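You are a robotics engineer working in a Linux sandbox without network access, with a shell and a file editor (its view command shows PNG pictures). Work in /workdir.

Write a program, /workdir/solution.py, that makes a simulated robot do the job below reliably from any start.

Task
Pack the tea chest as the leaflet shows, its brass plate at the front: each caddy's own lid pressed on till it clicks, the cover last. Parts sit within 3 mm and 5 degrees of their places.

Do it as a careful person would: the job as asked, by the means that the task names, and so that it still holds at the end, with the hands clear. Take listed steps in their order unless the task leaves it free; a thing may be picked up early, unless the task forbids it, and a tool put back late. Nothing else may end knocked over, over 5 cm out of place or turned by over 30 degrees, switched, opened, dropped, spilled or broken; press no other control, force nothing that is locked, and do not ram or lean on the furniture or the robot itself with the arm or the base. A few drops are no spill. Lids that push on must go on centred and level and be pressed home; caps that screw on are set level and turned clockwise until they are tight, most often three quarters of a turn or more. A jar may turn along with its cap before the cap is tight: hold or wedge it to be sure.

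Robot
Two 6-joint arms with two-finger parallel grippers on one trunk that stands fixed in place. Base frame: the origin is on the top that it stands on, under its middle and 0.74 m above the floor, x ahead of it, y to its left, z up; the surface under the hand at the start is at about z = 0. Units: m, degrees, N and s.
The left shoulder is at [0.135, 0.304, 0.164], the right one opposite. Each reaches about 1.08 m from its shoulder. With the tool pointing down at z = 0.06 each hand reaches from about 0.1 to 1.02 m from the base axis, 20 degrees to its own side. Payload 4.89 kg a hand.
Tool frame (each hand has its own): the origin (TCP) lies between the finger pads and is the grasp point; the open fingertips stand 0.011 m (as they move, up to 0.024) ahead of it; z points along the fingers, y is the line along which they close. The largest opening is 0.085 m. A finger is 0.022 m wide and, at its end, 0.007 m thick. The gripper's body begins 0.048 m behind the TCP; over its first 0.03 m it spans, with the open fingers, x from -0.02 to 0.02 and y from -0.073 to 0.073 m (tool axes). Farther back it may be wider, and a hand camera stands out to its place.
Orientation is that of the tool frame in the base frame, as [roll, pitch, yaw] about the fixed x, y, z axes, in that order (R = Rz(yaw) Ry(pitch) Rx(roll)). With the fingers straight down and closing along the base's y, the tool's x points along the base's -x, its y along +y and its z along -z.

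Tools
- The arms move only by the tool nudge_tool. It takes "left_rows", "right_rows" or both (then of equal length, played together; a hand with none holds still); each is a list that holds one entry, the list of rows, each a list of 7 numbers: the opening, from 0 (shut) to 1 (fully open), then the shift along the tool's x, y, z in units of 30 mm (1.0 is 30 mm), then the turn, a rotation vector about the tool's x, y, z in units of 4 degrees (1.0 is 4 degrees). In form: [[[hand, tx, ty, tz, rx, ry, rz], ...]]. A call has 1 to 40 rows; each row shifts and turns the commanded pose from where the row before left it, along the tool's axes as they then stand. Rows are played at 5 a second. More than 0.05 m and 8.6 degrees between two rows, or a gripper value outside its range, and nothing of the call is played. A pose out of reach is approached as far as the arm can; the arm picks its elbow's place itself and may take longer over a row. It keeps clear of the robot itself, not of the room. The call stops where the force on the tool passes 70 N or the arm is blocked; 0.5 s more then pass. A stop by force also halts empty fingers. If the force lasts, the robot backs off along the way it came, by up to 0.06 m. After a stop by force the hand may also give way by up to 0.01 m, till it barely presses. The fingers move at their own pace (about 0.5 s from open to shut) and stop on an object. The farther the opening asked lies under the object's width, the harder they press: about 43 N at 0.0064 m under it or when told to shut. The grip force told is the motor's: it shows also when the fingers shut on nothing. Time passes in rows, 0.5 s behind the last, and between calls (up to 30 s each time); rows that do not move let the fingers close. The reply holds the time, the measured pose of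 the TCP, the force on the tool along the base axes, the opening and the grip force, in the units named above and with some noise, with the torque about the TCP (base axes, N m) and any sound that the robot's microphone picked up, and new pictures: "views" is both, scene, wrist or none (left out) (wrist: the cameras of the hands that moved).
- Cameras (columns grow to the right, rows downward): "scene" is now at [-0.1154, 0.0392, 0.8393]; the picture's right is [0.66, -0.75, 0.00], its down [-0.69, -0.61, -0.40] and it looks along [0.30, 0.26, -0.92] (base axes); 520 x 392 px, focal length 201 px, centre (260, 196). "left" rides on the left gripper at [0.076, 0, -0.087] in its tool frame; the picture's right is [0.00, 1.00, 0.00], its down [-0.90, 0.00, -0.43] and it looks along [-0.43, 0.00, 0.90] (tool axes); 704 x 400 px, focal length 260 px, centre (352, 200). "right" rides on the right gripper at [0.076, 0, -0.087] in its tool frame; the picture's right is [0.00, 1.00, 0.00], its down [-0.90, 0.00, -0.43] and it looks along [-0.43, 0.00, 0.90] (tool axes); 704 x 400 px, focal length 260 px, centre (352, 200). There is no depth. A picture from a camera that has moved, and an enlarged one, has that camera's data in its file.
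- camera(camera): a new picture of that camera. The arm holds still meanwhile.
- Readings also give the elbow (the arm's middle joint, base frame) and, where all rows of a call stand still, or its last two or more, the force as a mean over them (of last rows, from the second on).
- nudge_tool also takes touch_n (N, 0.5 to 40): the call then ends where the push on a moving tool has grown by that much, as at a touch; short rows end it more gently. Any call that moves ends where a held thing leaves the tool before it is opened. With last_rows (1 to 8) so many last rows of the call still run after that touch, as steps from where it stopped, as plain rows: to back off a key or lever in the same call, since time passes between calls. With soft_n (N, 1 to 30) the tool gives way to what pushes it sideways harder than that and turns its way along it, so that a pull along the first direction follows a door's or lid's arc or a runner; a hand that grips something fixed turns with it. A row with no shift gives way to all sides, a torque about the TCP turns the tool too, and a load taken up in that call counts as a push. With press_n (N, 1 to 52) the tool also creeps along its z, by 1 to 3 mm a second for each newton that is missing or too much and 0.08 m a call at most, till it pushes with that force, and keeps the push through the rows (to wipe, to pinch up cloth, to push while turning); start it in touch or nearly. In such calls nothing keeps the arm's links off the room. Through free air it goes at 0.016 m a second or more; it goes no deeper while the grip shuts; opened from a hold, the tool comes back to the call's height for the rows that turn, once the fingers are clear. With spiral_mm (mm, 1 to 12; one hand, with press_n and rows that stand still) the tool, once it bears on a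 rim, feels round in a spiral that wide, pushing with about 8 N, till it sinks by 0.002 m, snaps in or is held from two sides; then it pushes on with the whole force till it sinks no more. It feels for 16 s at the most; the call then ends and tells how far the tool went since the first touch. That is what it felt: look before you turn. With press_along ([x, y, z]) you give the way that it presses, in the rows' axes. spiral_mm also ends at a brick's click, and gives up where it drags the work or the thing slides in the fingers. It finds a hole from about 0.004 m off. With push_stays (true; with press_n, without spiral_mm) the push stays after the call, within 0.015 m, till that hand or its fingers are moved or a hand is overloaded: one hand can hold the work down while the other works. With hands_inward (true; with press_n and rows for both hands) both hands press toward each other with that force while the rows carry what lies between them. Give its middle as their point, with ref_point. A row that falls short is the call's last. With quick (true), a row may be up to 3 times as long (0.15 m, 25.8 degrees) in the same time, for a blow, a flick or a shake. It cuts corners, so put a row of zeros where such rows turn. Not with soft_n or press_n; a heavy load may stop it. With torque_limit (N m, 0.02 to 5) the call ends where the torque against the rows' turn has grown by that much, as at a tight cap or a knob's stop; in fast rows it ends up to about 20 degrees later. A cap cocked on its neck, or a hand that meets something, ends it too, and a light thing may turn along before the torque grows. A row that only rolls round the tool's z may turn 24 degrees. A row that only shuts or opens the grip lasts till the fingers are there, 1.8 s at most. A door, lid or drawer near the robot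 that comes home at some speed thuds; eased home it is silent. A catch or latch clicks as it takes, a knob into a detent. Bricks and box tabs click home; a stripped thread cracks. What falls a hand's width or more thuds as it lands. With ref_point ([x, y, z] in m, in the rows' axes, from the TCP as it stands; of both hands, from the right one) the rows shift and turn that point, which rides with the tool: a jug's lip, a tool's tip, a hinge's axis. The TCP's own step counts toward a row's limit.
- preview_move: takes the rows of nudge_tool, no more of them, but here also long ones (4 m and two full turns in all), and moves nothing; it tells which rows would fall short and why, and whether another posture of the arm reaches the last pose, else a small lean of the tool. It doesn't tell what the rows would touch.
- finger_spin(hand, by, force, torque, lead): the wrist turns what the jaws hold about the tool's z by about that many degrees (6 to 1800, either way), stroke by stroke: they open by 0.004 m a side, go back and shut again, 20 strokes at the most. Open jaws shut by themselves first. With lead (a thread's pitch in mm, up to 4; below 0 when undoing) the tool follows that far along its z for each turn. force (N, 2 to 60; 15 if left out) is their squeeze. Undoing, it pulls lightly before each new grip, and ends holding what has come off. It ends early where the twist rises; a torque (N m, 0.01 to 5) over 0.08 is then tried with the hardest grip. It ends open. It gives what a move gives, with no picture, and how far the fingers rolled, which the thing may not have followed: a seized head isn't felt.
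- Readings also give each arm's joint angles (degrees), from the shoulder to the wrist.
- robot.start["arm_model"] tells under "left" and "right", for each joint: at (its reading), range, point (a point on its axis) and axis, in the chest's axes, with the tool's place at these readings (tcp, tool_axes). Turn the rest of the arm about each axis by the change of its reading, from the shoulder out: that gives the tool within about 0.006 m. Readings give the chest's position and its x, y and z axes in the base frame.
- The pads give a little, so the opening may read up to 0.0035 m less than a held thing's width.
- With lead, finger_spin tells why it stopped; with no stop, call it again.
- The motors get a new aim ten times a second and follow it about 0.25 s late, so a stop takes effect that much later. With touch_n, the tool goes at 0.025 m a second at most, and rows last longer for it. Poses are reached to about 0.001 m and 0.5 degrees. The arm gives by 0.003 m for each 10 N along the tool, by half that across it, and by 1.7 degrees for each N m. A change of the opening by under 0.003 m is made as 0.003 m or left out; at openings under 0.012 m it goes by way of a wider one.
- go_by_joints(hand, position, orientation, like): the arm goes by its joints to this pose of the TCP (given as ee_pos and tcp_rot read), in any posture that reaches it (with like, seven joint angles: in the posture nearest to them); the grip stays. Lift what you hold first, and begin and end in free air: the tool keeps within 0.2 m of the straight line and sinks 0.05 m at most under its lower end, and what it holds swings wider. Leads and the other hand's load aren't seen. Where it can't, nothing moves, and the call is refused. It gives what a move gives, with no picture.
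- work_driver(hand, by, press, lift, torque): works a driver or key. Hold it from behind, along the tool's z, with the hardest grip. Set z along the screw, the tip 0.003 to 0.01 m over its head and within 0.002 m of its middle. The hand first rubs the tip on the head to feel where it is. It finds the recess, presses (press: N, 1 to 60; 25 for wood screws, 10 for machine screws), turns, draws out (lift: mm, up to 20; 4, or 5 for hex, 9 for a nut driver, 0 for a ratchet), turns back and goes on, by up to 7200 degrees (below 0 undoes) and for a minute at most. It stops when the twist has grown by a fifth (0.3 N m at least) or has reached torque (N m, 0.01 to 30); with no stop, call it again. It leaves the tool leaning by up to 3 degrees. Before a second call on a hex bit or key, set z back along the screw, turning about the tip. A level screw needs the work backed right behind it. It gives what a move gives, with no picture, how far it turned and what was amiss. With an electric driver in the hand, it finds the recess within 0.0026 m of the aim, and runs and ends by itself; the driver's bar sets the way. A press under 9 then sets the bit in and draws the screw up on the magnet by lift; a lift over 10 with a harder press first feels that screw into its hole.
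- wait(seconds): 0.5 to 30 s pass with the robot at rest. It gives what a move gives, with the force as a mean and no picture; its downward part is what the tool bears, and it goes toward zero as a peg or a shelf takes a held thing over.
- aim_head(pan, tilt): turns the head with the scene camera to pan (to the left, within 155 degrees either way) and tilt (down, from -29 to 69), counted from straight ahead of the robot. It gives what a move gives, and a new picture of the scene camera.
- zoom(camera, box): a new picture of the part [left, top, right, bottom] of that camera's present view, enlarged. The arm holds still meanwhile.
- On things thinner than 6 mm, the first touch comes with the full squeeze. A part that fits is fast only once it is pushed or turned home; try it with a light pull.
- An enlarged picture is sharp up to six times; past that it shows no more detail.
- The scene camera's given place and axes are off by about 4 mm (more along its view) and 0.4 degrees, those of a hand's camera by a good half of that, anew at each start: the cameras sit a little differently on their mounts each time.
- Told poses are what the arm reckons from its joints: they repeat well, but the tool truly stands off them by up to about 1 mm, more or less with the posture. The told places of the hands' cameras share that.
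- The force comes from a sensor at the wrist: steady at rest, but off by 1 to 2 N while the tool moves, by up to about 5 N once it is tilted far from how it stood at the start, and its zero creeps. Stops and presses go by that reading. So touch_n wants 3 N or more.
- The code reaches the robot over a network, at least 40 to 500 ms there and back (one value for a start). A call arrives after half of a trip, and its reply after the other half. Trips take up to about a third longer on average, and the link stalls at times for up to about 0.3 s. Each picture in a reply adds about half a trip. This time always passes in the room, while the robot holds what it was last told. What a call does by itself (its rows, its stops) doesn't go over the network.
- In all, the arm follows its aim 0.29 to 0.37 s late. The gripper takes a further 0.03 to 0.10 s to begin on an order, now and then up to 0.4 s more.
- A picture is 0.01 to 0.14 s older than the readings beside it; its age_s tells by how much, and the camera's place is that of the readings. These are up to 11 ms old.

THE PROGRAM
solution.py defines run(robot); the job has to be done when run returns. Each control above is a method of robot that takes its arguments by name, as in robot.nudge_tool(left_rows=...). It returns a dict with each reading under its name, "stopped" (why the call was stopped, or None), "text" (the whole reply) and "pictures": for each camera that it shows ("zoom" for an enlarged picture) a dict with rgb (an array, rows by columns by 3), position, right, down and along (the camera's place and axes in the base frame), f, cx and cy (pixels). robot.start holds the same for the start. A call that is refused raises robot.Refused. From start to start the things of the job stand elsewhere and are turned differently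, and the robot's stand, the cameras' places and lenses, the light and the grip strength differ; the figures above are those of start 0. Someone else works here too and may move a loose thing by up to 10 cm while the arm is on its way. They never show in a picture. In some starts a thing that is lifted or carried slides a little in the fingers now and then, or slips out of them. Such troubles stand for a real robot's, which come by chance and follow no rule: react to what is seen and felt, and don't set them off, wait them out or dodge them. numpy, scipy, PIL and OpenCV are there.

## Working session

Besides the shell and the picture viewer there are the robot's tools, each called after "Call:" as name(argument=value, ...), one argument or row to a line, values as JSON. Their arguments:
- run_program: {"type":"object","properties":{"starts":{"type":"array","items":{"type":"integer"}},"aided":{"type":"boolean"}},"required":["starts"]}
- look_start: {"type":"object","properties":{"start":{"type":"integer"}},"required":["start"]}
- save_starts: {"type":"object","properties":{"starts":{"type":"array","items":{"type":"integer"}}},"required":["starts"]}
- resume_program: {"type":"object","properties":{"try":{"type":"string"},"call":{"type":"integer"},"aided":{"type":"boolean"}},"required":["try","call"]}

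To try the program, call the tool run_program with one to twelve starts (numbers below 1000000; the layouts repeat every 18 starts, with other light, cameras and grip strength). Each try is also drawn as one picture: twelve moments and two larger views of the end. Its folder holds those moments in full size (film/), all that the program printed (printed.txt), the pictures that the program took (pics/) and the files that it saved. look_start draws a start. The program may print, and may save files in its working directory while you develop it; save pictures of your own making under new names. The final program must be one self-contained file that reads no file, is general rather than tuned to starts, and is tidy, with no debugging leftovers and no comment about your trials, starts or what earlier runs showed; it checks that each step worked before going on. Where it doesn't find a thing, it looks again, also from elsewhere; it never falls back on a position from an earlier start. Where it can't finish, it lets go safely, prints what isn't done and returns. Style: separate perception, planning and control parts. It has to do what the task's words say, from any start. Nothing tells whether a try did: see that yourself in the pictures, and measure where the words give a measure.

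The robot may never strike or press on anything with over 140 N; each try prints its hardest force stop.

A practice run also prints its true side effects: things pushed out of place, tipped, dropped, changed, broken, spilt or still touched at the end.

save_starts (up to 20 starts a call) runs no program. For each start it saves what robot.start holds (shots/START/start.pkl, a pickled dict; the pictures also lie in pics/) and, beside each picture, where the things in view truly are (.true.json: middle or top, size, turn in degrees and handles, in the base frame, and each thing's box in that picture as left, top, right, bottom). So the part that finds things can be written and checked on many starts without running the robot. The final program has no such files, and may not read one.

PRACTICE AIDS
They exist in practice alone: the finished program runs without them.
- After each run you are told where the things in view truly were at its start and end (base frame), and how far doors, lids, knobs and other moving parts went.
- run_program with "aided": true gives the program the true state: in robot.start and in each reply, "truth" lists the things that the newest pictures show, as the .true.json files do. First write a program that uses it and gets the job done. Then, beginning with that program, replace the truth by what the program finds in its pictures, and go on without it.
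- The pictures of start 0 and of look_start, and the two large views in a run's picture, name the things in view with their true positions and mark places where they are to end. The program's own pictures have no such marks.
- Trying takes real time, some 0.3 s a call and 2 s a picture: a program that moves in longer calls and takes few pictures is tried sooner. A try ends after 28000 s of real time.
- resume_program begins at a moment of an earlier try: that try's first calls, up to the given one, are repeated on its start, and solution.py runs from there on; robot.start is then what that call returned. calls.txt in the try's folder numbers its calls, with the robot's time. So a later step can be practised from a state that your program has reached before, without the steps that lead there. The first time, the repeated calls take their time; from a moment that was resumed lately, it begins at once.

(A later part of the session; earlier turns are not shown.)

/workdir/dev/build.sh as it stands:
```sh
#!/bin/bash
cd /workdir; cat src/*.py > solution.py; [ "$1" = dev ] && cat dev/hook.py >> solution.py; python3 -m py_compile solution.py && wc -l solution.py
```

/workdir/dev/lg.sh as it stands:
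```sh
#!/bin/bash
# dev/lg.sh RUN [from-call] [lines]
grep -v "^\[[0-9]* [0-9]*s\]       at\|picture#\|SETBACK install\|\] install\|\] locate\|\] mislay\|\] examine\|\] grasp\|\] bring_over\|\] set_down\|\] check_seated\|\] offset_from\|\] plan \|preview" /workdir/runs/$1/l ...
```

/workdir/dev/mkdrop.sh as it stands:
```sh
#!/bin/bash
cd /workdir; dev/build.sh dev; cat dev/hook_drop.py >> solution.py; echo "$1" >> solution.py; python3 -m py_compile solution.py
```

```bash
cd /workdir && cat src/50_planning.py | cut -c1-200
```

```text
# ---------------------------------------------------------------- planning: what the leaflet shows

@dataclass(frozen=True, eq=False)
class Part:
    """One step of the leaflet: a thing and its seat in the chest's axes."""
    name: str
    kind: Kind
    seat: np.ndarray


FLOOR = 0.008
CELLS = {"green": (0.029, 0.058), "red": (0.029, 0.0), "yellow": (0.029, -0.058),
         "blue": (-0.029, 0.058), "white": (-0.029, 0.0), "black": (-0.029, -0.058)}
LEAFLET = [
    Part("long divider", LONG, upright(0, 0, FLOOR)),
    Part("first short divider", SHORT, upright(0, 0.029, FLOOR, 90)),
    Part("second short divider", SHORT, upright(0, -0.029, FLOOR, 90)),
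    *[Part(f"{colour} caddy", CADDY, upright(*cell, FLOOR)) for colour, cell in CELLS.items()],
    *[Part(f"{colour} lid", LID, upright(*cell, FLOOR + 0.05)) for colour, cell in CELLS.items()],
    Part("cover", COVER, upright(0, 0, 0.034)),
]


def same_looking_turns(kind):
    """The turns about its own z after which a thing looks as before."""
    return {CADDY: (0,), LID: range(0, 360, 45)}.get(kind, (0, 180))


# ---------------------------------------------------------------- planning: reach and routes

HAND_CAMERA = pose((0.076, 0, -0.087), turn("y", -25.3) @ turn("z", 90))      # in the tool's axes
LEAFLETS_BEHIND_CHEST = 0.21


class Reach:
    """Where one arm stands, and which ways and poses suit it."""
    SIDESTEP = 0.127        # the wrist passes the foot's axis at this distance
    WRIST_BEHIND_TCP = 0.242
    RING = 0.29             # routes keep this far from the foot's axis
    STATIONS = ((35, 0.33, 0.36), (90, 0.4, 0.26), (140, 0.5, 0.36))    # to park at: bearing, distance, height

    def __init__(self, side):
        self.sign = 1 if side == "left" else -1
        self.foot = np.array([0.06, 0.42 * self.sign])
        self.backdrop = np.inf      # the x at which the leaflets stand, leaning back to the wall

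    def distance(self, point):
        return norm(point[:2] - self.foot)

    def wrist(self, tool):
        return tool[:3, 3] - self.WRIST_BEHIND_TCP * tool[:3, 2]

    def heading(self, tool):
        x, y = self.wrist(tool)[:2] - self.foot
        return np.degrees(np.arctan2(y, x) + self.sign * np.arcsin(min(1, self.SIDESTEP / np.hypot(x, y))))

    def shoulder(self, tool):
        return Thing(SHOULDER, upright(*self.foot, 0, self.heading(tool) - 90 * self.sign))

    def unwound_yaw(self, tool):
        """The hand's yaw, counted so that the wrist passes no stop between two such values."""
        return self.heading(tool) + wrap(yaw_of(tool) - self.heading(tool))

    def strain(self, tool):
        """How awkward a pose is: 0 if it is easy, infinite if it is plainly out of reach."""
        stretch = self.distance(self.wrist(tool))
        wrist_turn = abs(self.unwound_yaw(tool) - self.heading(tool))
        if not 0.195 < stretch < 0.93 or wrist_turn > 168 or not self.keeps_off_the_room(tool):
            return np.inf
        return 30 * max(0.26 - stretch, stretch - 0.84, 0) + max(wrist_turn - 140, 0) / 30

    def keeps_off_the_room(self, tool):
        """Whether the wrist's joints stay above what may stand on the table, and clear of the backdrop."""
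        wrist, heading = self.wrist(tool), np.radians(self.heading(tool))
        outward = unit(np.cross(tool[:3, 2], (-np.sin(heading), np.cos(heading), 0)))
        camera = apply(tool, HAND_CAMERA[:3, 3])
        return wrist[2] - 0.1 * max(outward[2], 0) > 0.13 and all(
            x + girth < self.backdrop + min(0.7 * z, 0.21) for (x, _, z), girth in ((wrist, 0.07), (camera, 0.03)))

    def parked(self, station):
        bearing, distance, height = self.STATIONS[station - 1]
        angle = self.sign * bearing
        return hand_pose((*self.foot, height) + turn("z", angle)[:, 0] * distance, angle)

    def station_clear_of(self, points):
        """The nearest station at which this arm leaves the other one room to work at these points."""
        if all(self.distance(point) > 0.38 for point in points):
            return 1
        joint = apply(self.shoulder(self.parked(2)).pose, (0.14, 0, 0))
        return 2 if all(norm((point - joint)[:2]) > 0.22 for point in points) else 3

    def route(self, start, goal, height):
        """Legs of poses from start to goal, at that height or above and round the arm's own foot."""
        up, down = [at_height(end, max(end[2, 3], height)) for end in (start, goal)]
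        out, back = [pose(self.off_foot(end[:3, 3]), end[:3, :3]) for end in (up, down)]
        return [line(start, up), line(up, out), self.sweep(out, back), line(back, down), line(down, goal)]

    def off_foot(self, points):
        spokes = points[..., :2] - self.foot
        lengths = np.maximum(norm(spokes, axis=-1, keepdims=True), self.RING)
        return np.concatenate([self.foot + unit(spokes) * lengths, points[..., 2:]], axis=-1)

    def sweep(self, start, goal):
        track = self.off_foot(np.linspace(start[:3, 3], goal[:3, 3], 400))
        run = np.r_[0, np.cumsum(norm(np.diff(track, axis=0), axis=1) + 1e-9)]
        first, last = self.unwound_yaw(start), self.unwound_yaw(goal)
        lean = turn("z", -first) @ start[:3, :3]
        change = rotation_vector(lean.T @ turn("z", -last) @ goal[:3, :3])
        return [pose([np.interp(share * run[-1], run, column) for column in track.T],
                     turn("z", first + share * (last - first)) @ lean
                     @ Rotation.from_rotvec(share * change).as_matrix())
                for share in shares(run[-1], abs(last - first) + np.degrees(norm(change)))]


def shares(length, degrees):
    """How much of a move is done after each of its rows."""
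    count = int(np.ceil(max(length / 0.044, degrees / 8) - 1e-4))
    return np.arange(1, count + 1) / max(count, 1)


def line(start, goal):
    shift, change = goal[:3, 3] - start[:3, 3], rotation_vector(start[:3, :3].T @ goal[:3, :3])
    return [pose(start[:3, 3] + share * shift, start[:3, :3] @ Rotation.from_rotvec(share * change).as_matrix())
            for share in shares(norm(shift), np.degrees(norm(change)))]


def awkwardness(tool):
    """A hand is best held upright with its camera toward the robot, away from unknown things."""
    return tilt_of(tool @ pose(axes=FINGERS_DOWN)) / 12 + (wrap(yaw_of(tool)) / 100) ** 2


# ---------------------------------------------------------------- planning: where to look from

FOCAL_LENGTH = 260
TRAVEL_HEIGHT = 0.15
SURVEY_SPOTS = [(0.2, 0.2), (0.34, 0.2), (0.2, -0.2), (0.34, -0.2), (0.2, 0.62), (0.34, 0.62),
                (0.34, 0.42), (0.28, 0.0), (0.34, -0.45), (0.42, 0.2), (0.42, -0.2), (0.34, 0.85)]
MAIN_SPOTS = 6
CLOSE, WIDE = (0, -0.01, 0.24), (0, -0.045, 0.34)       # where the point looked at lies, in the camera's axes


def viewpoints(reach, point, yaw, framing):
    """Tool poses from which the hand's camera sees a point, those nearest to this yaw first."""
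    def cost(tool):
        return reach.strain(tool) + awkwardness(upright(0, 0, 0, -yaw) @ tool)

    tools = [hand_pose(point, yaw + aside, lean) @ pose(-apply(HAND_CAMERA, framing))
             for aside in range(-180, 180, 30) for lean in (0, -15, 15)]
    return sorted((tool for tool in tools if np.isfinite(cost(tool)) and tool[2, 3] > 0.125), key=cost)


def search_stations(lost, chest):
    """Guesses at a lost thing and the sides to look from: where it was last, and then ever farther off."""
    spots = [upright(x, chest.place[1] + y) for x in (0.15, 0.41) for y in np.arange(-0.66, 0.5, 0.22)]
    spots = [(lost.at(spot), 0) for spot in sorted(spots, key=lambda spot: apart(spot, lost.pose))]
    return iter([(lost, 0), *spots[:2], (lost, 90), *spots[2:], (lost, -90)])


# ---------------------------------------------------------------- planning: grips

@dataclass(frozen=True, eq=False)
class Grip:
    """The tool's pose in a thing's axes, the width that the fingers close on, and their opening before."""
    tool: np.ndarray
    width: float
    opening: float
    cost: float
    grounded: bool = False      # the fingertips have to go down to what the thing lies on
    righting: np.ndarray = field(default_factory=pose)      # how the closing fingers move the thing

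    @property
    def release_opening(self):
        return self.width + 0.007

    @property
    def rights(self):
        return np.trace(self.righting) < 3.99

    @property
    def is_plain(self):
        return not (self.grounded or self.rights) and self.opening > self.width + 0.01

    @property
    def way(self):
        """The direction from which the fingers come."""
        return self.tool[:3, 2]

    def pick(self, thing):
        return thing.pose @ self.righting @ self.tool

    def suits(self, thing):
        """Whether it comes from above. One that rights a thing is only for what leans on a long edge."""
        if not self.rights:
            return points_down(self.pick(thing))
        face, edge = np.abs(thing.pose[2, :2])
        return edge < 0.25 and points_down(self.pick(thing), min(face - 0.25, 0.5))


def points_down(tool, most_slope=0.77):
    """Whether the fingers point downward, and close along a line that is level enough."""
    return tool[2, 2] < -0.45 and abs(tool[2, 1]) < most_slope


def grips_at(tip_height, width, spins, leans, offsets=(0.0,), cost=0.0):
    """Grips whose fingertips reach down to a height on the thing, at offsets along its own y.

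    Fingers that lean far take hold with their lower corners.
    """
    def tool(spin, lean, offset):
        corner = 0.008 * (abs(lean) > 25)
        height = tip_height + (0.011 - corner) * np.sin(np.radians(abs(lean)))
        return hand_pose((0, offset, height), spin, lean) @ pose((corner * np.sign(lean), 0, -fingertip_reach(width)))

    return [Grip(tool(spin, lean, offset), width, width + spare, cost + 15 * abs(offset) + (spare < 0.01))
            for spin, lean, offset, spare in product(spins, leans, offsets, (0.016, 0.005))]


def as_it_lies(kind, attitudes, grips):
    """These grips from above, on a thing in each of these attitudes."""
    return [replace(grip, tool=inv(lying) @ grip.tool, righting=inv(lying) @ grip.righting @ lying)
            for lying in (stood(kind, axes) for axes in attitudes) for grip in grips]


ALL_ROUND, CROSSWISE = range(0, 360, 15), (-90, 90)
SLIGHT, STEEP = (0, -10, 10, -20, 20), (0, -15, 15, -30, 30, -45, 45, -60, 60)
EITHER_WAY_UP, ON_SIDE = [np.eye(3), turn("x", 180)], [turn("y", 90), turn("y", -90)]

# For a thing that stands and goes to its seat.
GRIPS = {
    LONG: grips_at(0.017, 0.004, CROSSWISE, SLIGHT, (0, -0.048, 0.048)),
    SHORT: [grip for tip, cost in ((0.017, 0), (0.03, 4), (0.036, 6))
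            for grip in grips_at(tip, 0.004, CROSSWISE, SLIGHT, (-0.022, 0.022, -0.034, 0.034), cost)],
    CADDY: (grips_at(0.0455, 0.048, ALL_ROUND, SLIGHT) + grips_at(0.0522, 0.043, ALL_ROUND, SLIGHT, cost=1)
            + grips_at(0.028, 0.048, ALL_ROUND, STEEP[:-2], cost=1)),
    LID: grips_at(0.003, 0.048, ALL_ROUND, SLIGHT),
    COVER: grips_at(0.057, 0.022, ALL_ROUND, (0,)),
}


@lru_cache
def spare_grips(kind):
    """For a thing that has to be stood up, or taken out of a corner."""
    if kind is COVER:
        return grips_at(0.057, 0.022, ALL_ROUND, STEEP[:5])
    if kind in ROUND:
        tips = (0.003,) if kind is LID else (0.018, 0.032, 0.0455)
        lying = [turn("x", 90) @ turn("z", spin) for spin in ALL_ROUND if kind is CADDY]
        return (as_it_lies(kind, EITHER_WAY_UP, [grip for tip in tips for grip in grips_at(tip, 0.048, ALL_ROUND, STEEP)])
                + as_it_lies(kind, lying, grips_at(0.013, 0.048, CROSSWISE, (0,), (0.01,))))
    end = kind.points[:, 1].max() - 0.008
    offsets = (-0.012, 0.012, -0.042, 0.042, -end, end)
    by_faces = [grip for tip, cost in ((0.017, 0), (0.03, 1.5)) for grip in grips_at(tip, 0.004, CROSSWISE, STEEP, offsets, cost)]
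    by_faces += [replace(grip, opening=0.088 * np.sin(np.radians(angle)) + 0.011, righting=pose(axes=turn("y", way * angle)))
                 for angle, tip in ((25, 0.028), (40, 0.021)) for way in (-1, 1)
                 for grip in grips_at(tip, 0.004, CROSSWISE, STEEP[:5], offsets, angle / 6)[::2]]
    by_edges = grips_at(-0.008, 0.044, CROSSWISE, STEEP, offsets, 1)
    by_edges += [replace(grip, grounded=True) for grip in grips_at(0.0015, 0.044, CROSSWISE, STEEP, offsets, 2)]
    return as_it_lies(kind, EITHER_WAY_UP, by_faces) + as_it_lies(kind, ON_SIDE, by_edges)


def centred_between_fingers(in_hand, grip):
    """A thing's pose in the tool's axes once the closing fingers have lined it up."""
    lined_up = inv(grip.tool)
    lined_up[[0, 2], 3] = in_hand[[0, 2], 3]
    return lined_up


def backed_off(tool, distance):
    return tool @ pose((0, 0, -distance))


# ---------------------------------------------------------------- planning: carries

CARRY_CLEARANCE = 0.085     # of a carried thing's foot above the table
LEAST_ROOM = 0.001
APPROACH = 0.045            # the fingers come to a thing, and leave it, along their length by so much


@dataclass(frozen=True, eq=False)
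class Carry:
    """A way to move a thing from where it is to a goal pose."""
    thing: Thing
    grip: Grip
    goal: np.ndarray

    @property
    def pick(self):
        return self.grip.pick(self.thing)

    @property
    def drop(self):
        return self.goal @ self.grip.tool

    @cached_property
    def height(self):
        """The height of the TCP on the way."""
        load = apply(inv(self.grip.tool), self.thing.kind.points)
        hang = max(-(load @ tool[2, :3]).min() for tool in (self.pick, self.drop))
        return max(CARRY_CLEARANCE + hang, self.pick[2, 3] + 0.03)

    def route(self, reach):
        return reach.route(self.pick, self.drop, self.height)


def room_for_hand(tool, opening, obstacles):
    hand = hand_at(tool, opening)
    return room(hand, obstacles) if hand.points[:, 2].min() > 0 else 0


def fingers_can_close(thing, grip, obstacles):
    """Whether the open fingers fit round a thing, and meet nothing else as they shut."""
    pick = grip.pick(thing)
    return room(hand_at(pick, grip.opening), [thing]) > 0 and all(
        room(hand_at(pick, gap), obstacles) > LEAST_ROOM for gap in np.arange(grip.width, grip.opening, 0.015))


def can_be_gripped(thing, obstacles):
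    return any(room_for_hand(grip.pick(thing), grip.opening, obstacles) > LEAST_ROOM and fingers_can_close(thing, grip, obstacles)
               for grip in GRIPS[thing.kind] + spare_grips(thing.kind) if grip.suits(thing))


def cheapest_first(costs):
    return sorted((option for option in costs if np.isfinite(costs[option])), key=costs.get)


class Chooser:
    """Weighs the ways in which one arm can move a thing without touching the obstacles.

    Picks like the shunned ones, which have failed before, come last.
    """

    def __init__(self, reach, obstacles, shunned):
        self.reach, self.obstacles, self.shunned = reach, obstacles, shunned
        self.costs = {}

    def cost(self, tool, opening):
        key = (np.round(tool, 4) + 0.0).tobytes(), opening
        if key not in self.costs:
            self.costs[key] = max(map(self.reach.strain, (tool, backed_off(tool, APPROACH)))) + awkwardness(tool)
            if np.isfinite(self.costs[key]):
                spare = room_for_hand(tool, opening, [*self.obstacles, self.reach.shoulder(tool)])
                self.costs[key] += max(0.008 - spare, 0) / 0.002 if spare > LEAST_ROOM else np.inf
        return self.costs[key]

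    def pick_cost(self, thing, grip):
        if not grip.suits(thing):
            return np.inf
        pick = grip.pick(thing)
        failures = sum(norm(pick - before) < 0.3 and apart(pick, before) < 0.01 for before in self.shunned)
        return grip.cost + self.cost(pick, grip.opening) + 4 * abs(pick[2, 1]) + 10 * failures

    def drop_cost(self, grip, goal):
        drop = goal @ grip.tool
        return self.cost(drop, grip.release_opening) if points_down(drop, most_slope=0.05) else np.inf

    def is_clear(self, carry):
        return fingers_can_close(carry.thing, carry.grip, self.obstacles) and all(
            room(carry.thing.at(tool @ inv(carry.grip.tool)), [self.reach.shoulder(tool)]) > 0.008
            for leg in carry.route(self.reach) for tool in leg[::-2])

    def carries(self, thing, goals, grips):
        """The ways to take a thing to one of the goals, the best first."""
        picks = {grip: self.pick_cost(thing, grip) for grip in grips}
        return filter(self.is_clear, cheapest_first(
            {Carry(thing, grip, goal): picks[grip] + self.drop_cost(grip, goal)
             for grip in cheapest_first(picks) for goal in goals}))

    def endings(self, goals, grips):
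        """The grips by which a thing can be set down, each with its best goal; the best first."""
        best = {grip: min(goals, key=lambda goal: self.drop_cost(grip, goal)) for grip in grips}
        costs = {grip: grip.cost + self.drop_cost(grip, goal) for grip, goal in best.items()}
        return {grip: best[grip] for grip in cheapest_first(costs)}

    def nudges(self, divider):
        """Ways for the shut fingertips to push a divider to where it can be gripped: the first and last tool pose."""
        heading = np.degrees(np.arctan2(divider.pose[1, 1], divider.pose[0, 1]))
        for distance, yaw in product((0.015, 0.03, 0.045), heading + np.array([0, 180, 90, -90])):
            way = turn("z", yaw)[:, 0]
            track = [divider.at(shifted(divider.pose, *way * step)) for step in np.arange(distance, 0, -0.003)]
            if all(room(there, self.obstacles) > -0.0015 for there in track) and can_be_gripped(track[0], self.obstacles):
                rear = divider.points[divider.points @ way < (divider.points @ way).min() + 0.003]
                spot = np.r_[rear.mean(axis=0)[:2] - 0.016 * way[:2], max(rear[:, 2].mean() - 0.005, 0.0015)]
                pushes = ([shifted(tool, *way * step) for step in np.linspace(0, distance + 0.006, 4)]
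                          for tool in pressing_poses(self.reach, spot, yaw) if room(hand_at(tool, 0), [divider]) > 0.002)
                yield from islice(((push[0], push[-1]) for push in pushes
                                   if all(np.isfinite(self.cost(tool, 0)) for tool in push)), 2)


MEETING_POINT = np.array([0.32, 0.0, 0.21])


def meeting_pose(giver, taker, kind, giving, taking):
    """A pose in free air at which a thing can pass from one grip to another, or None. The hands lean apart."""
    if not -0.8 < giving.way @ taking.way < 0.72 or any(
            room(hand_at(backed_off(mover.tool, back), mover.opening), [hand_at(holder.tool, holder.width)]) < 0.006
            for mover, holder in ((taking, giving), (giving, taking)) for back in (0, 0.02)):
        return None
    leaning, _ = Rotation.align_vectors([(0, 0, -1), (0, -giver.sign, 0)], [giving.way + taking.way, giving.way - taking.way])
    poses = {yaw: upright(*MEETING_POINT, yaw) @ pose(axes=leaning.as_matrix()) @ pose(-kind.middle) for yaw in (0, -30, 30)}
    strains = {yaw: giver.strain(there @ giving.tool) + taker.strain(there @ taking.tool) for yaw, there in poses.items()}
    return next((poses[yaw] for yaw in cheapest_first(strains)), None)


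def relays(first, second, thing, goals, grips):
    """The chains of carries, by two arms in turn, that take a thing to one of the goals; the best first."""
    def chain(grips_in_turn, goal):
        choosers, carries, held = (first, second, first), [], thing
        for giver, taker, giving, taking in zip(choosers, choosers[1:], grips_in_turn, grips_in_turn[1:]):
            meeting = meeting_pose(giver.reach, taker.reach, thing.kind, giving, taking)
            if meeting is None:
                return None
            carries.append(Carry(held, giving, meeting))
            held = thing.at(meeting)
        return [*carries, Carry(held, grips_in_turn[-1], goal)] if first.is_clear(carries[0]) else None

    def chains(giving, taking, goal, with_middle):
        def askew(middle):
            return middle.cost + 3 * (abs(middle.way @ giving.way) + abs(middle.way @ taking.way))

        sequences = [[giving, grip, taking] for grip in sorted(plain, key=askew)] if with_middle else [[giving, taking]]
        return islice(filter(None, (chain(sequence, goal) for sequence in sequences)), 1)

    plain = [grip for grip in grips if grip.is_plain]
    picks = cheapest_first({grip: first.pick_cost(thing, grip) for grip in grips})
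    picks = list(islice((grip for grip in picks if fingers_can_close(thing, grip, first.obstacles)), 12))
    for last in (second, first) if picks else ():
        endings = last.endings(goals, plain)
        for giving in picks:
            yield from islice((found for ending in endings.items() for found in chains(giving, *ending, last is first)), 3)


def pressing_poses(reach, point, yaw):
    """Tool poses with the lowest edge of the shut fingertips on a point, those nearest to this yaw first."""
    def cost(tool):
        return reach.strain(tool) + awkwardness(upright(0, 0, 0, -yaw) @ tool)

    tools = [hand_pose(point, yaw + aside, lean) @ pose((0.011 * np.sign(lean), 0, -fingertip_reach(0)))
             for aside in range(-180, 180, 30) for lean in SLIGHT]
    return sorted((tool for tool in tools if np.isfinite(cost(tool))), key=cost)


# ---------------------------------------------------------------- planning: stops on the way to the seat

def seats_in_rack(divider, rack, others):
    """The seats in the rack's axes at which a divider can stand in a free slot, other than the one it is in."""
    def is_free(there):
        return room(there, others) > 0.004 and not (divider.stands and apart(there.pose, divider.pose) < 0.02)

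    seats = [upright(x, 0, 0.004, yaw) for x in RACK_SLOTS for yaw in (0, 180)]
    return [seat for seat in seats if is_free(divider.at(rack.pose @ seat))]


def seats_on_table(thing):
    """The poses round the origin in which a thing may be stood on the table."""
    yaws = (0, 180) if thing.kind is COVER else (0, -30, 30) if thing.kind is CADDY and thing.stands else ALL_ROUND
    return [upright(0, 0, 0, yaw) for yaw in yaws]


def box_round(points, margin=0.0):
    """A kind that is a plain box round these points, down to the table."""
    low, high = points.min(axis=0) - margin, points.max(axis=0) + margin
    return Kind("box", [Block(*zip(low * (1, 1, 0) / MM, high / MM))])


def working_space(thing):
    """The room that a hand may need round a thing."""
    return Thing(box_round(thing.points, 0.02 if thing.stands else 0.07), pose())


def free_patches(thing, seats, chest, reaches, obstacles):
    """Patches of table for a thing at these seats, clear of the obstacles and in good reach; the best first."""
    def cost(place):
        distances = [reach.distance(place[:3, 3]) for reach in reaches]
        return sum(5 * max(0.3 - d, d - 0.8, 0) for d in distances) + apart(place, thing.pose)

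    box = box_round(np.vstack([thing.at(seat).points for seat in seats]), 0.008 if thing.kind is COVER else 0.025)
    xs = np.arange(0.16, chest.place[0] + LEAFLETS_BEHIND_CHEST - 0.015 - box.points[:, 0].max(), 0.01)
    ys = chest.place[1] + np.arange(-0.5, 0.39 + box.points[:, 1].max(), 0.02)
    places = sorted((upright(x, y) for x in xs for y in ys), key=cost)
    return (patch for patch in (Thing(box, place) for place in places)
            if room(patch, obstacles) > 0.005 and all(room(obstacle, [patch]) > 0.005 for obstacle in obstacles))
```

```bash
cd /workdir && dev/mkdrop.sh '_P = {LONG: .7, SHORT: .9}; _MOST = 2; _ONLY = DIVIDERS; _TMAX = 1000'
```

```text
2557 solution.py
```

Call:
run_program(
  starts=[36,37,38,43,45,49],
  aided=true,
)

```text
start 36: the program ran to its end; ended at 1003 s after 380 calls; force stops 0; side effects: none; picture: runs/038_start36/film.png
truly, at the start (base frame, m): long divider middle [0.237, 0.62, 0.026], turned -90.0 degrees; short divider middle [0.197, 0.62, 0.026], turned -90.0 degrees; short divider middle [0.157, 0.62, 0.026], turned -90.0 degrees; green tea caddy middle [0.223, 0.137, 0.03], turned -2.0 degrees; red tea caddy middle [0.061, 0.156, 0.03], turned 16.0 degrees; yellow tea caddy middle [0.242, 0.204, 0.03], turned -90.0 degrees; blue tea caddy middle [0.101, 0.233, 0.03], turned -81.0 degrees; white tea caddy middle [0.183, 0.057, 0.03], turned -105.0 degrees; black tea caddy middle [0.135, 0.147, 0.03], turned -99.0 degrees; chest cover middle [0.339, 0.668, 0.037], turned -96.0 degrees; green caddy lid middle [0.288, 0.023, 0.008], turned -91.0 degrees; red caddy lid middle [0.31, 0.221, 0.008], turned -100.0 degrees; yellow caddy lid middle [0.374, 0.298, 0.008], turned -9.0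 degrees; blue caddy lid middle [0.38, 0.133, 0.008], turned -95.0 degrees; white caddy lid middle [0.392, 0.22, 0.008], turned -87.0 degrees; black caddy lid middle [0.374, 0.388, 0.008], turned -83.0 degrees
truly, at the end (base frame, m): long divider middle [0.237, 0.385, 0.03], turned 90.0 degrees; green tea caddy middle [0.223, 0.137, 0.03], turned -2.0 degrees; red tea caddy middle [0.061, 0.156, 0.03], turned 16.0 degrees; yellow tea caddy middle [0.242, 0.204, 0.03], turned -90.0 degrees; blue tea caddy middle [0.101, 0.233, 0.03], turned -81.0 degrees; white tea caddy middle [0.183, 0.057, 0.03], turned -105.0 degrees; black tea caddy middle [0.135, 0.147, 0.03], turned -99.0 degrees; chest cover middle [0.339, 0.668, 0.037], turned -96.0 degrees; green caddy lid middle [0.288, 0.023, 0.008], turned -91.0 degrees; red caddy lid middle [0.31, 0.221, 0.008], turned -100.0 degrees; yellow caddy lid middle [0.374, 0.298, 0.008], turned -9.0 degrees; blue caddy lid middle [0.38, 0.133, 0.008], turned -95.0 degrees; white caddy lid middle [0.392, 0.22, 0.008], turned -87.0 degrees; black caddy lid middle [0.374, 0.388, 0.008], turned -83.0 degrees
DROP long divider
long divider: induced drop
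TIME CAP
1 done real 1107 cpu 417 sim 1002 calls 380 pics 95

start 37: the program ran to its end; ended at 725 s after 574 calls; force stops 0; side effects: none; picture: runs/038_start37/film.png
truly, at the start (base frame, m): long divider middle [0.287, 0.62, 0.026], turned -90.0 degrees; short divider middle [0.247, 0.62, 0.026], turned -90.0 degrees; short divider middle [0.207, 0.62, 0.026], turned -90.0 degrees; green tea caddy middle [0.289, 0.148, 0.03], turned -81.0 degrees; red tea caddy middle [0.122, 0.161, 0.03], turned -88.0 degrees; yellow tea caddy middle [0.291, 0.241, 0.03], turned -83.0 degrees; blue tea caddy middle [0.162, 0.347, 0.03], turned -84.0 degrees; white tea caddy middle [0.202, 0.036, 0.03], turned -119.0 degrees; black tea caddy middle [0.197, 0.146, 0.03], turned -78.0 degrees; chest cover middle [0.414, 0.61, 0.037], turned -95.0 degrees; green caddy lid middle [0.299, 0.019, 0.008], turned -52.0 degrees; red caddy lid middle [0.375, 0.225, 0.008], turned -101.0 degrees; yellow caddy lid middle [0.433, 0.304, 0.008], turned -103.0 degrees; blue caddy lid middle [0.393, 0.149, 0.008], turned -95.0 degrees; white caddy lid middle [0.457, 0.225, 0.008], turned -81.0 degrees; black caddy lid middle [0.434, 0.453, 0.008], turned -110.0 degrees
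truly, at the end (base frame, m): long divider middle [0.289, 0.384, 0.03], turned -90.0 degrees; short divider middle [0.289, 0.355, 0.03], turned -1.0 degrees; short divider middle [0.29, 0.413, 0.03], turned 180.0 degrees; green tea caddy middle [0.289, 0.148, 0.03], turned -81.0 degrees; red tea caddy middle [0.122, 0.161, 0.03], turned -88.0 degrees; yellow tea caddy middle [0.291, 0.241, 0.03], turned -83.0 degrees; blue tea caddy middle [0.162, 0.347, 0.03], turned -84.0 degrees; white tea caddy middle [0.202, 0.036, 0.03], turned -119.0 degrees; black tea caddy middle [0.197, 0.146, 0.03], turned -78.0 degrees; chest cover middle [0.414, 0.61, 0.037], turned -95.0 degrees; green caddy lid middle [0.299, 0.019, 0.008], turned -52.0 degrees; red caddy lid middle [0.375, 0.225, 0.008], turned -101.0 degrees; yellow caddy lid middle [0.433, 0.304, 0.008], turned -103.0 degrees; blue caddy lid middle [0.393, 0.149, 0.008], turned -95.0 degrees; white caddy lid middle [0.457, 0.225, 0.008], turned -81.0 degrees; black caddy lid middle [0.434, 0.453, 0.008], turned -110.0 degrees
DROP long divider
long divider: induced drop
DROP first short divider
first short divider: induced drop
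second short divider: the right arm stopped: it fell short
second short divider: the right arm stopped: it fell short
second short divider: the right arm stopped: it fell short
3 done real 806 cpu 147 sim 724 calls 574 pics 60

start 38: the program ran to its end; ended at 1022 s after 891 calls; force stops 0; side effects: none; picture: runs/038_start38/film.png
truly, at the start (base frame, m): long divider middle [0.287, 0.62, 0.026], turned -90.0 degrees; short divider middle [0.247, 0.62, 0.026], turned -90.0 degrees; short divider middle [0.207, 0.62, 0.026], turned -90.0 degrees; green tea caddy middle [0.294, 0.144, 0.03], turned -80.0 degrees; red tea caddy middle [0.108, 0.195, 0.03], turned -62.0 degrees; yellow tea caddy middle [0.293, 0.239, 0.03], turned -93.0 degrees; blue tea caddy middle [0.209, 0.233, 0.03], turned -73.0 degrees; white tea caddy middle [0.227, 0.048, 0.03], turned -38.0 degrees; black tea caddy middle [0.214, 0.139, 0.03], turned -77.0 degrees; chest cover middle [0.384, 0.649, 0.037], turned -83.0 degrees; green caddy lid middle [0.333, 0.067, 0.008], turned -80.0 degrees; red caddy lid middle [0.36, 0.233, 0.008], turned -85.0 degrees; yellow caddy lid middle [0.429, 0.311, 0.008], turned -87.0 degrees; blue caddy lid middle [0.397, 0.147, 0.008], turned -80.0 degrees; white caddy lid middle [0.445, 0.223, 0.008], turned -72.0 degrees; black caddy lid middle [0.408, 0.477, 0.008], turned -116.0 degrees
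truly, at the end (base frame, m): long divider middle [0.287, 0.384, 0.03], turned -90.0 degrees; short divider middle [0.287, 0.413, 0.03], turned 180.0 degrees; short divider middle [0.328, 0.581, 0.004], turned -124.0 degrees; green tea caddy middle [0.294, 0.144, 0.03], turned -80.0 degrees; red tea caddy middle [0.108, 0.195, 0.03], turned -62.0 degrees; yellow tea caddy middle [0.293, 0.239, 0.03], turned -93.0 degrees; blue tea caddy middle [0.209, 0.233, 0.03], turned -73.0 degrees; white tea caddy middle [0.227, 0.048, 0.03], turned -38.0 degrees; black tea caddy middle [0.214, 0.139, 0.03], turned -77.0 degrees; chest cover middle [0.319, 0.823, 0.037], turned -90.0 degrees; green caddy lid middle [0.333, 0.067, 0.008], turned -80.0 degrees; red caddy lid middle [0.36, 0.233, 0.008], turned -85.0 degrees; yellow caddy lid middle [0.429, 0.311, 0.008], turned -87.0 degrees; blue caddy lid middle [0.397, 0.147, 0.008], turned -80.0 degrees; white caddy lid middle [0.445, 0.223, 0.008], turned -72.0 degrees; black caddy lid middle [0.408, 0.477, 0.008], turned -116.0 degrees
DROP second short divider
second short divider: induced drop
second short divider: the fingers did not close on it
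second short divider: the fingers did not close on it
second short divider: the fingers did not close on it
second short divider: the fingers did not close on it
second short divider: the fingers did not close on it
second short divider: the fingers did not close on it
TIME CAP
2 done real 1044 cpu 277 sim 1022 calls 891 pics 94

start 43: the program ran to its end; ended at 381 s after 236 calls; force stops 0; side effects: none; picture: runs/038_start43/film.png
truly, at the start (base frame, m): long divider middle [0.287, 0.67, 0.026], turned -90.0 degrees; short divider middle [0.247, 0.67, 0.026], turned -90.0 degrees; short divider middle [0.207, 0.67, 0.026], turned -90.0 degrees; green tea caddy middle [0.302, 0.204, 0.03], turned -95.0 degrees; red tea caddy middle [0.091, 0.168, 0.03], turned -69.0 degrees; yellow tea caddy middle [0.298, 0.285, 0.03], turned -81.0 degrees; blue tea caddy middle [0.156, 0.3, 0.03], turned -79.0 degrees; white tea caddy middle [0.266, 0.124, 0.03], turned -54.0 degrees; black tea caddy middle [0.188, 0.172, 0.03], turned -88.0 degrees; chest cover middle [0.385, 0.643, 0.037], turned -90.0 degrees; green caddy lid middle [0.442, 0.133, 0.008], turned -92.0 degrees; red caddy lid middle [0.375, 0.285, 0.008], turned -8.0 degrees; yellow caddy lid middle [0.408, 0.355, 0.008], turned 92.0 degrees; blue caddy lid middle [0.392, 0.203, 0.008], turned -90.0 degrees; white caddy lid middle [0.448, 0.271, 0.008], turned -96.0 degrees; black caddy lid middle [0.405, 0.43, 0.008], turned -111.0 degrees
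truly, at the end (base frame, m): long divider middle [0.289, 0.436, 0.03], turned 90.0 degrees; short divider middle [0.289, 0.465, 0.03], turned -180.0 degrees; short divider middle [0.289, 0.407, 0.03], turned -180.0 degrees; green tea caddy middle [0.302, 0.204, 0.03], turned -95.0 degrees; red tea caddy middle [0.091, 0.168, 0.03], turned -69.0 degrees; yellow tea caddy middle [0.298, 0.285, 0.03], turned -81.0 degrees; white tea caddy middle [0.266, 0.124, 0.03], turned -54.0 degrees; black tea caddy middle [0.188, 0.172, 0.03], turned -88.0 degrees; chest cover middle [0.385, 0.643, 0.037], turned -90.0 degrees; green caddy lid middle [0.442, 0.133, 0.008], turned -92.0 degrees; red caddy lid middle [0.375, 0.285, 0.008], turned -8.0 degrees; yellow caddy lid middle [0.408, 0.355, 0.008], turned 92.0 degrees; blue caddy lid middle [0.392, 0.203, 0.008], turned -90.0 degrees; white caddy lid middle [0.448, 0.271, 0.008], turned -96.0 degrees; black caddy lid middle [0.405, 0.43, 0.008], turned -111.0 degrees; tea chest middle [0.288, 0.436, 0.021], turned -90.0 degrees
DROP second short divider
second short divider: induced drop
3 done real 381 cpu 43 sim 381 calls 236 pics 36

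start 45: the program ran to its end; ended at 1002 s after 901 calls; force stops 0; side effects: tea board is still touched; picture: runs/038_start45/film.png
truly, at the start (base frame, m): long divider middle [0.337, 0.67, 0.026], turned -90.0 degrees; short divider middle [0.297, 0.67, 0.026], turned -90.0 degrees; short divider middle [0.257, 0.67, 0.026], turned -90.0 degrees; green tea caddy middle [0.337, 0.2, 0.03], turned -90.0 degrees; red tea caddy middle [0.177, 0.161, 0.03], turned -86.0 degrees; yellow tea caddy middle [0.332, 0.289, 0.03], turned -90.0 degrees; blue tea caddy middle [0.21, 0.306, 0.03], turned -76.0 degrees; white tea caddy middle [0.276, 0.099, 0.03], turned -80.0 degrees; black tea caddy middle [0.254, 0.2, 0.03], turned -90.0 degrees; chest cover middle [0.431, 0.669, 0.037], turned -96.0 degrees; green caddy lid middle [0.495, 0.105, 0.008], turned -105.0 degrees; red caddy lid middle [0.429, 0.284, 0.008], turned -96.0 degrees; yellow caddy lid middle [0.449, 0.364, 0.008], turned -96.0 degrees; blue caddy lid middle [0.431, 0.189, 0.008], turned -76.0 degrees; white caddy lid middle [0.511, 0.242, 0.008], turned -112.0 degrees; black caddy lid middle [0.45, 0.43, 0.008], turned -90.0 degrees
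truly, at the end (base frame, m): long divider middle [0.338, 0.435, 0.03], turned -90.0 degrees; short divider middle [0.376, -0.018, 0.002], turned 180.0 degrees; short divider middle [0.338, 0.464, 0.03], turned 180.0 degrees; green tea caddy middle [0.337, 0.2, 0.03], turned -90.0 degrees; red tea caddy middle [0.177, 0.161, 0.03], turned -86.0 degrees; yellow tea caddy middle [0.332, 0.289, 0.03], turned -90.0 degrees; blue tea caddy middle [0.21, 0.306, 0.03], turned -76.0 degrees; white tea caddy middle [0.276, 0.099, 0.03], turned -80.0 degrees; black tea caddy middle [0.254, 0.2, 0.03], turned -90.0 degrees; chest cover middle [0.431, 0.669, 0.037], turned -96.0 degrees; green caddy lid middle [0.495, 0.105, 0.008], turned -105.0 degrees; red caddy lid middle [0.429, 0.284, 0.008], turned -96.0 degrees; yellow caddy lid middle [0.449, 0.364, 0.008], turned -96.0 degrees; blue caddy lid middle [0.431, 0.189, 0.008], turned -76.0 degrees; white caddy lid middle [0.511, 0.242, 0.008], turned -112.0 degrees; black caddy lid middle [0.45, 0.43, 0.008], turned -90.0 degrees
DROP long divider
long divider: induced drop
DROP first short divider
first short divider: induced drop
second short divider: the right arm stopped: it fell short
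second short divider: the right arm stopped: it fell short
second short divider: the right arm stopped: it fell short
second short divider: the fingers met something on the way down
second short divider: the fingers met something on the way down
second short divider: the fingers met something on the way down
second short divider: the fingers met something on the way down
second short divider: the fingers met something on the way down
second short divider: the fingers met something on the way down
TIME CAP
2 done real 1141 cpu 329 sim 1002 calls 901 pics 97

start 49: the program ran to its end; ended at 528 s after 320 calls; force stops 0; side effects: none; picture: runs/038_start49/film.png
truly, at the start (base frame, m): long divider middle [0.287, 0.67, 0.026], turned -90.0 degrees; short divider middle [0.247, 0.67, 0.026], turned -90.0 degrees; short divider middle [0.207, 0.67, 0.026], turned -90.0 degrees; green tea caddy middle [0.297, 0.205, 0.03], turned -85.0 degrees; red tea caddy middle [0.129, 0.237, 0.03], turned -77.0 degrees; yellow tea caddy middle [0.298, 0.293, 0.03], turned -80.0 degrees; blue tea caddy middle [0.207, 0.266, 0.03], turned -92.0 degrees; white tea caddy middle [0.214, 0.084, 0.03], turned -101.0 degrees; black tea caddy middle [0.21, 0.181, 0.03], turned -80.0 degrees; chest cover middle [0.407, 0.68, 0.037], turned -90.0 degrees; green caddy lid middle [0.362, 0.125, 0.008], turned -96.0 degrees; red caddy lid middle [0.372, 0.283, 0.008], turned -83.0 degrees; yellow caddy lid middle [0.417, 0.356, 0.008], turned -82.0 degrees; blue caddy lid middle [0.429, 0.175, 0.008], turned -92.0 degrees; white caddy lid middle [0.442, 0.279, 0.008], turned -91.0 degrees; black caddy lid middle [0.404, 0.476, 0.008], turned -86.0 degrees
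truly, at the end (base frame, m): long divider middle [0.289, 0.433, 0.03], turned -90.0 degrees; short divider middle [0.289, 0.462, 0.03], turned -179.0 degrees; short divider middle [0.289, 0.404, 0.03], turned -180.0 degrees; green tea caddy middle [0.297, 0.205, 0.03], turned -85.0 degrees; red tea caddy middle [0.129, 0.237, 0.03], turned -77.0 degrees; yellow tea caddy middle [0.298, 0.293, 0.03], turned -80.0 degrees; blue tea caddy middle [0.207, 0.266, 0.03], turned -92.0 degrees; white tea caddy middle [0.214, 0.084, 0.03], turned -101.0 degrees; black tea caddy middle [0.21, 0.181, 0.03], turned -80.0 degrees; chest cover middle [0.407, 0.68, 0.037], turned -90.0 degrees; green caddy lid middle [0.362, 0.125, 0.008], turned -96.0 degrees; red caddy lid middle [0.372, 0.283, 0.008], turned -83.0 degrees; yellow caddy lid middle [0.417, 0.356, 0.008], turned -82.0 degrees; blue caddy lid middle [0.429, 0.175, 0.008], turned -92.0 degrees; white caddy lid middle [0.442, 0.279, 0.008], turned -91.0 degrees; black caddy lid middle [0.404, 0.476, 0.008], turned -86.0 degrees
DROP long divider
long divider: induced drop
DROP first short divider
first short divider: induced drop
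first short divider: it came to rest 8 mm above its seat
3 done real 551 cpu 74 sim 527 calls 320 pics 46
```

```bash
cd /workdir; dev/lg.sh 038_start36 60 70 | cut -c1-190
```

```text
[63 111s] gap 0.0039
[64 113s] DROP long 5 of 7
[75 129s] ANYHOW long 0.2 round [245. 569. 22.] s0.65 at [195.4 572.3 30.7] tilt 0 err[-10.6 0.3 6.7] dyaw 0.6 TILT 25 long
[84 169s] fit#21 refit short 0.56 (191.8,620.3,4.0 y0.3 t0.0)  err[-3.2 0.3 -0. ] dyaw 0.3 TILT 7 short
[84 169s] ANYHOW long 0.05 round [195. 572. 31.] s0.60 at [191.8 573.3 27.8] tilt 12 err[-14.2 1.3 3.8] dyaw 0.5 TILT 25 long
[93 210s] ANYHOW long 0.2 round [150. 606. 22.] None
[102 244s] ANYHOW long 0.2 round [410. 606. 22.] s0.61 at [429.7 525.6 30.5] tilt 163 err[223.7 -46.4 6.5] dyaw 0.7 TILT 25 long
[111 274s] ANYHOW long 0.05 round [430. 526. 30.] None
[120 306s] ANYHOW long 0.2 round [245. 569. 22.] None
[136 339s] ANYHOW long 0.2 round [150. 386. 22.] None
[148 372s] ANYHOW long 0.2 round [410. 386. 22.] s0.56 at [426.5 319.3 24. ] tilt 148 err[ 220.5 -252.7 0. ] dyaw 0.7 TILT 25 long
[157 397s] ANYHOW long 0.05 round [427. 319. 24.] None
[166 424s] ANYHOW long 0.2 round [150. 826. 22.] s0.81 at [195.7 583.5 43.6] tilt 153 err[-10.3 11.5 19.6] dyaw -4.8 TILT 25 long
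[175 450s] ANYHOW long 0.05 round [196. 584. 44.] s0.58 at [191.5 612.6 70.7] tilt 180 err[-14.5 40.6 46.7] dyaw 0.3 TILT 25 long
[184 482s] ANYHOW long 0.2 round [410. 826. 22.] None
[193 508s] ANYHOW long 0.2 round [150. 166. 22.] s0.71 at [276.7 147. 29.5] tilt 150 err[ 70.7 -425. 5.5] dyaw 3.5 TILT 25 long
[202 530s] ANYHOW long 0.05 round [277. 147. 30.] None
[211 555s] ANYHOW long 0.2 round [410. 166. 22.] s0.59 at [434.3 47. 22.8] tilt 153 err[ 228.3 -525. -1.2] dyaw 0.3 TILT 25 long
[220 584s] ANYHOW long 0.05 round [434. 47. 23.] None
[230 616s] ANYHOW long 0.2 round [150. -54. 22.] s0.70 at [ 257.2 -263.2 14.2] tilt 133 err[ 51.2 -835.2 -9.8] dyaw 90.0 TILT 25 long
[239 644s] ANYHOW long 0.05 round [ 257. -263. 14.] None
[248 669s] ANYHOW long 0.2 round [410. -54. 22.] s0.58 at [433.4 56.3 22.4] tilt 153 err[ 227.4 -515.7 -1.6] dyaw 0.2 TILT 25 long
[257 697s] ANYHOW long 0.05 round [433. 56. 22.] None
[269 736s] ANYHOW long 0.2 round [ 150. -274. 22.] None
[278 762s] ANYHOW long 0.2 round [ 410. -274. 22.] s0.71 at [ 335.3 -160.5 23.2] tilt 180 err[ 129.3 -732.5 -0.8] dyaw 0.3 TILT 25 long
[287 793s] ANYHOW long 0.05 round [ 335. -160. 23.] None
[296 828s] ANYHOW long 0.2 round [245. 569. 22.] s0.65 at [186.3 580.4 25.7] tilt 155 err[-19.7 8.4 1.7] dyaw 0.4 TILT 25 long
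[306 867s] ANYHOW long 0.05 round [186. 580. 26.] s0.86 at [205.2 571.9 24.2] tilt 25 err[-0.8 -0.1 0.2] dyaw 0.6 TILT 25 long
[307 867s] -> left pick (214.9,533.4,56.6 y90.6 t27.2) drop (236.7,583.8,58.2 y90.3 t30.0) w 0.004 open 0.048 R 25 rack
[309 893s] fit#90 refit long 0.81 (213.7,573.2,4.3 y0.6 t25.0)  err[-1.5 0.1 0.2] dyaw 0.6 TILT 25 long
[313 899s] gap 0.0039
[317 903s] fit#91 fit_held long 0.91 (235.1,656.2,102.3 y0.4 t0.1)  err[-0.8 1.2 0.3] dyaw 0.4 TILT 0 long
[317 903s] fit#91 refit rack 0.44 (195.8,620.0,0.0 y0.3 t0.0)  
[330 920s] => set_down 0.2
[333 926s] fit#92 refit long 0.74 (235.8,620.5,4.0 y0.6 t0.0)  err[-0.2 0.5 0. ] dyaw 0.6 TILT 0 long
[336 926s] -> left pick (235.2,676.6,47.2 y90.6 t20.0) drop (236.0,329.8,51.2 y-89.7 t20.0) w 0.004 open 0.02 R 0 chest
[338 932s] fit#93 refit long 0.93 (235.8,620.3,4.0 y0.5 t0.0)  err[-0.2 0.3 -0. ] dyaw 0.5 TILT 0 long
[342 938s] gap 0.0039
[346 946s] fit#94 fit_held long 0.84 (235.6,349.2,99.0 y-179.5 t0.3)  err[-0.5 -0.7 -1. ] dyaw -0.5 TILT 0 long
[346 946s] fit#94 refit chest 0.70 (236.2,386.0,0.2 y0.3 t0.0)  
[376 987s] => set_down -0.7
[380 1002s] END ['long'] real 1107 cpu 417
```

```bash
cd /workdir && cat dev/lg.sh | cut -c200-500; cat dev/runs.py | cut -c1-200
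```

```text
w" /workdir/runs/$1/log.txt | awk -v f=${2:-0} '{n=substr($1,2)+0} n>=f' | sed 's/ divider//g; s/  */ /g; s/righting/R/; s/goal tilt/gt/; s/moved\[[^]]*\]//; s/stopped stopped in/stop/; s/the force on the tool changed by as much as was asked.*heard/touch/' | awk '!($3=="fit_held"||$4=="fit_held")||$3
from core import *
KINDS={k.name:k for k in (CHEST,PLATE,RACK,FULL_RACK,LONG,SHORT,CADDY,LID,COVER)}
_C={}
def runlog(run):
    if run not in _C:
        d=glob.glob(f'/workdir/runs/{run}')[0]
        L=pickle.load(open(d+'/log.pkl','rb')); P=sorted(glob.glob(d+'/pics/*_zoom.png'),key=lambda p:int(p.split('/')[-1].split('_')[0]))
        for q,p in zip(L,P): q['file']=p
        _C[run]=L
    return _C[run]
def rview(q):
    rgb=(cv2.imdecode(q['jpg'],1) if q.get('jpg') is not None else cv2.imread(q['file']))[...,::-1].copy(); T=q['told']
    pic=dict(rgb=rgb,position=T[:3,3],right=T[:3,0],down=T[:3,1],along=T[:3,2],f=q['f'],cx=q['centre'][0]+.5,cy=q['centre'][1]+.5)
    v=View(pic,hand_at(q['tcp'],q['gap']),np.zeros(6) if q['err'] is None else q['err']); v.rgb=rgb
    return v
def rthings(q): return {n:Thing(KINDS[k],p) for n,(k,p) in q['things'].items() if k in KINDS}
def show(items,cols=3,scale=0.8):
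    sheet([rview(runlog(r)[i]).rgb for r,i in items],'/workdir/pics/a.png',cols,scale,[f"{r} #{i}" for r,i in items])
```

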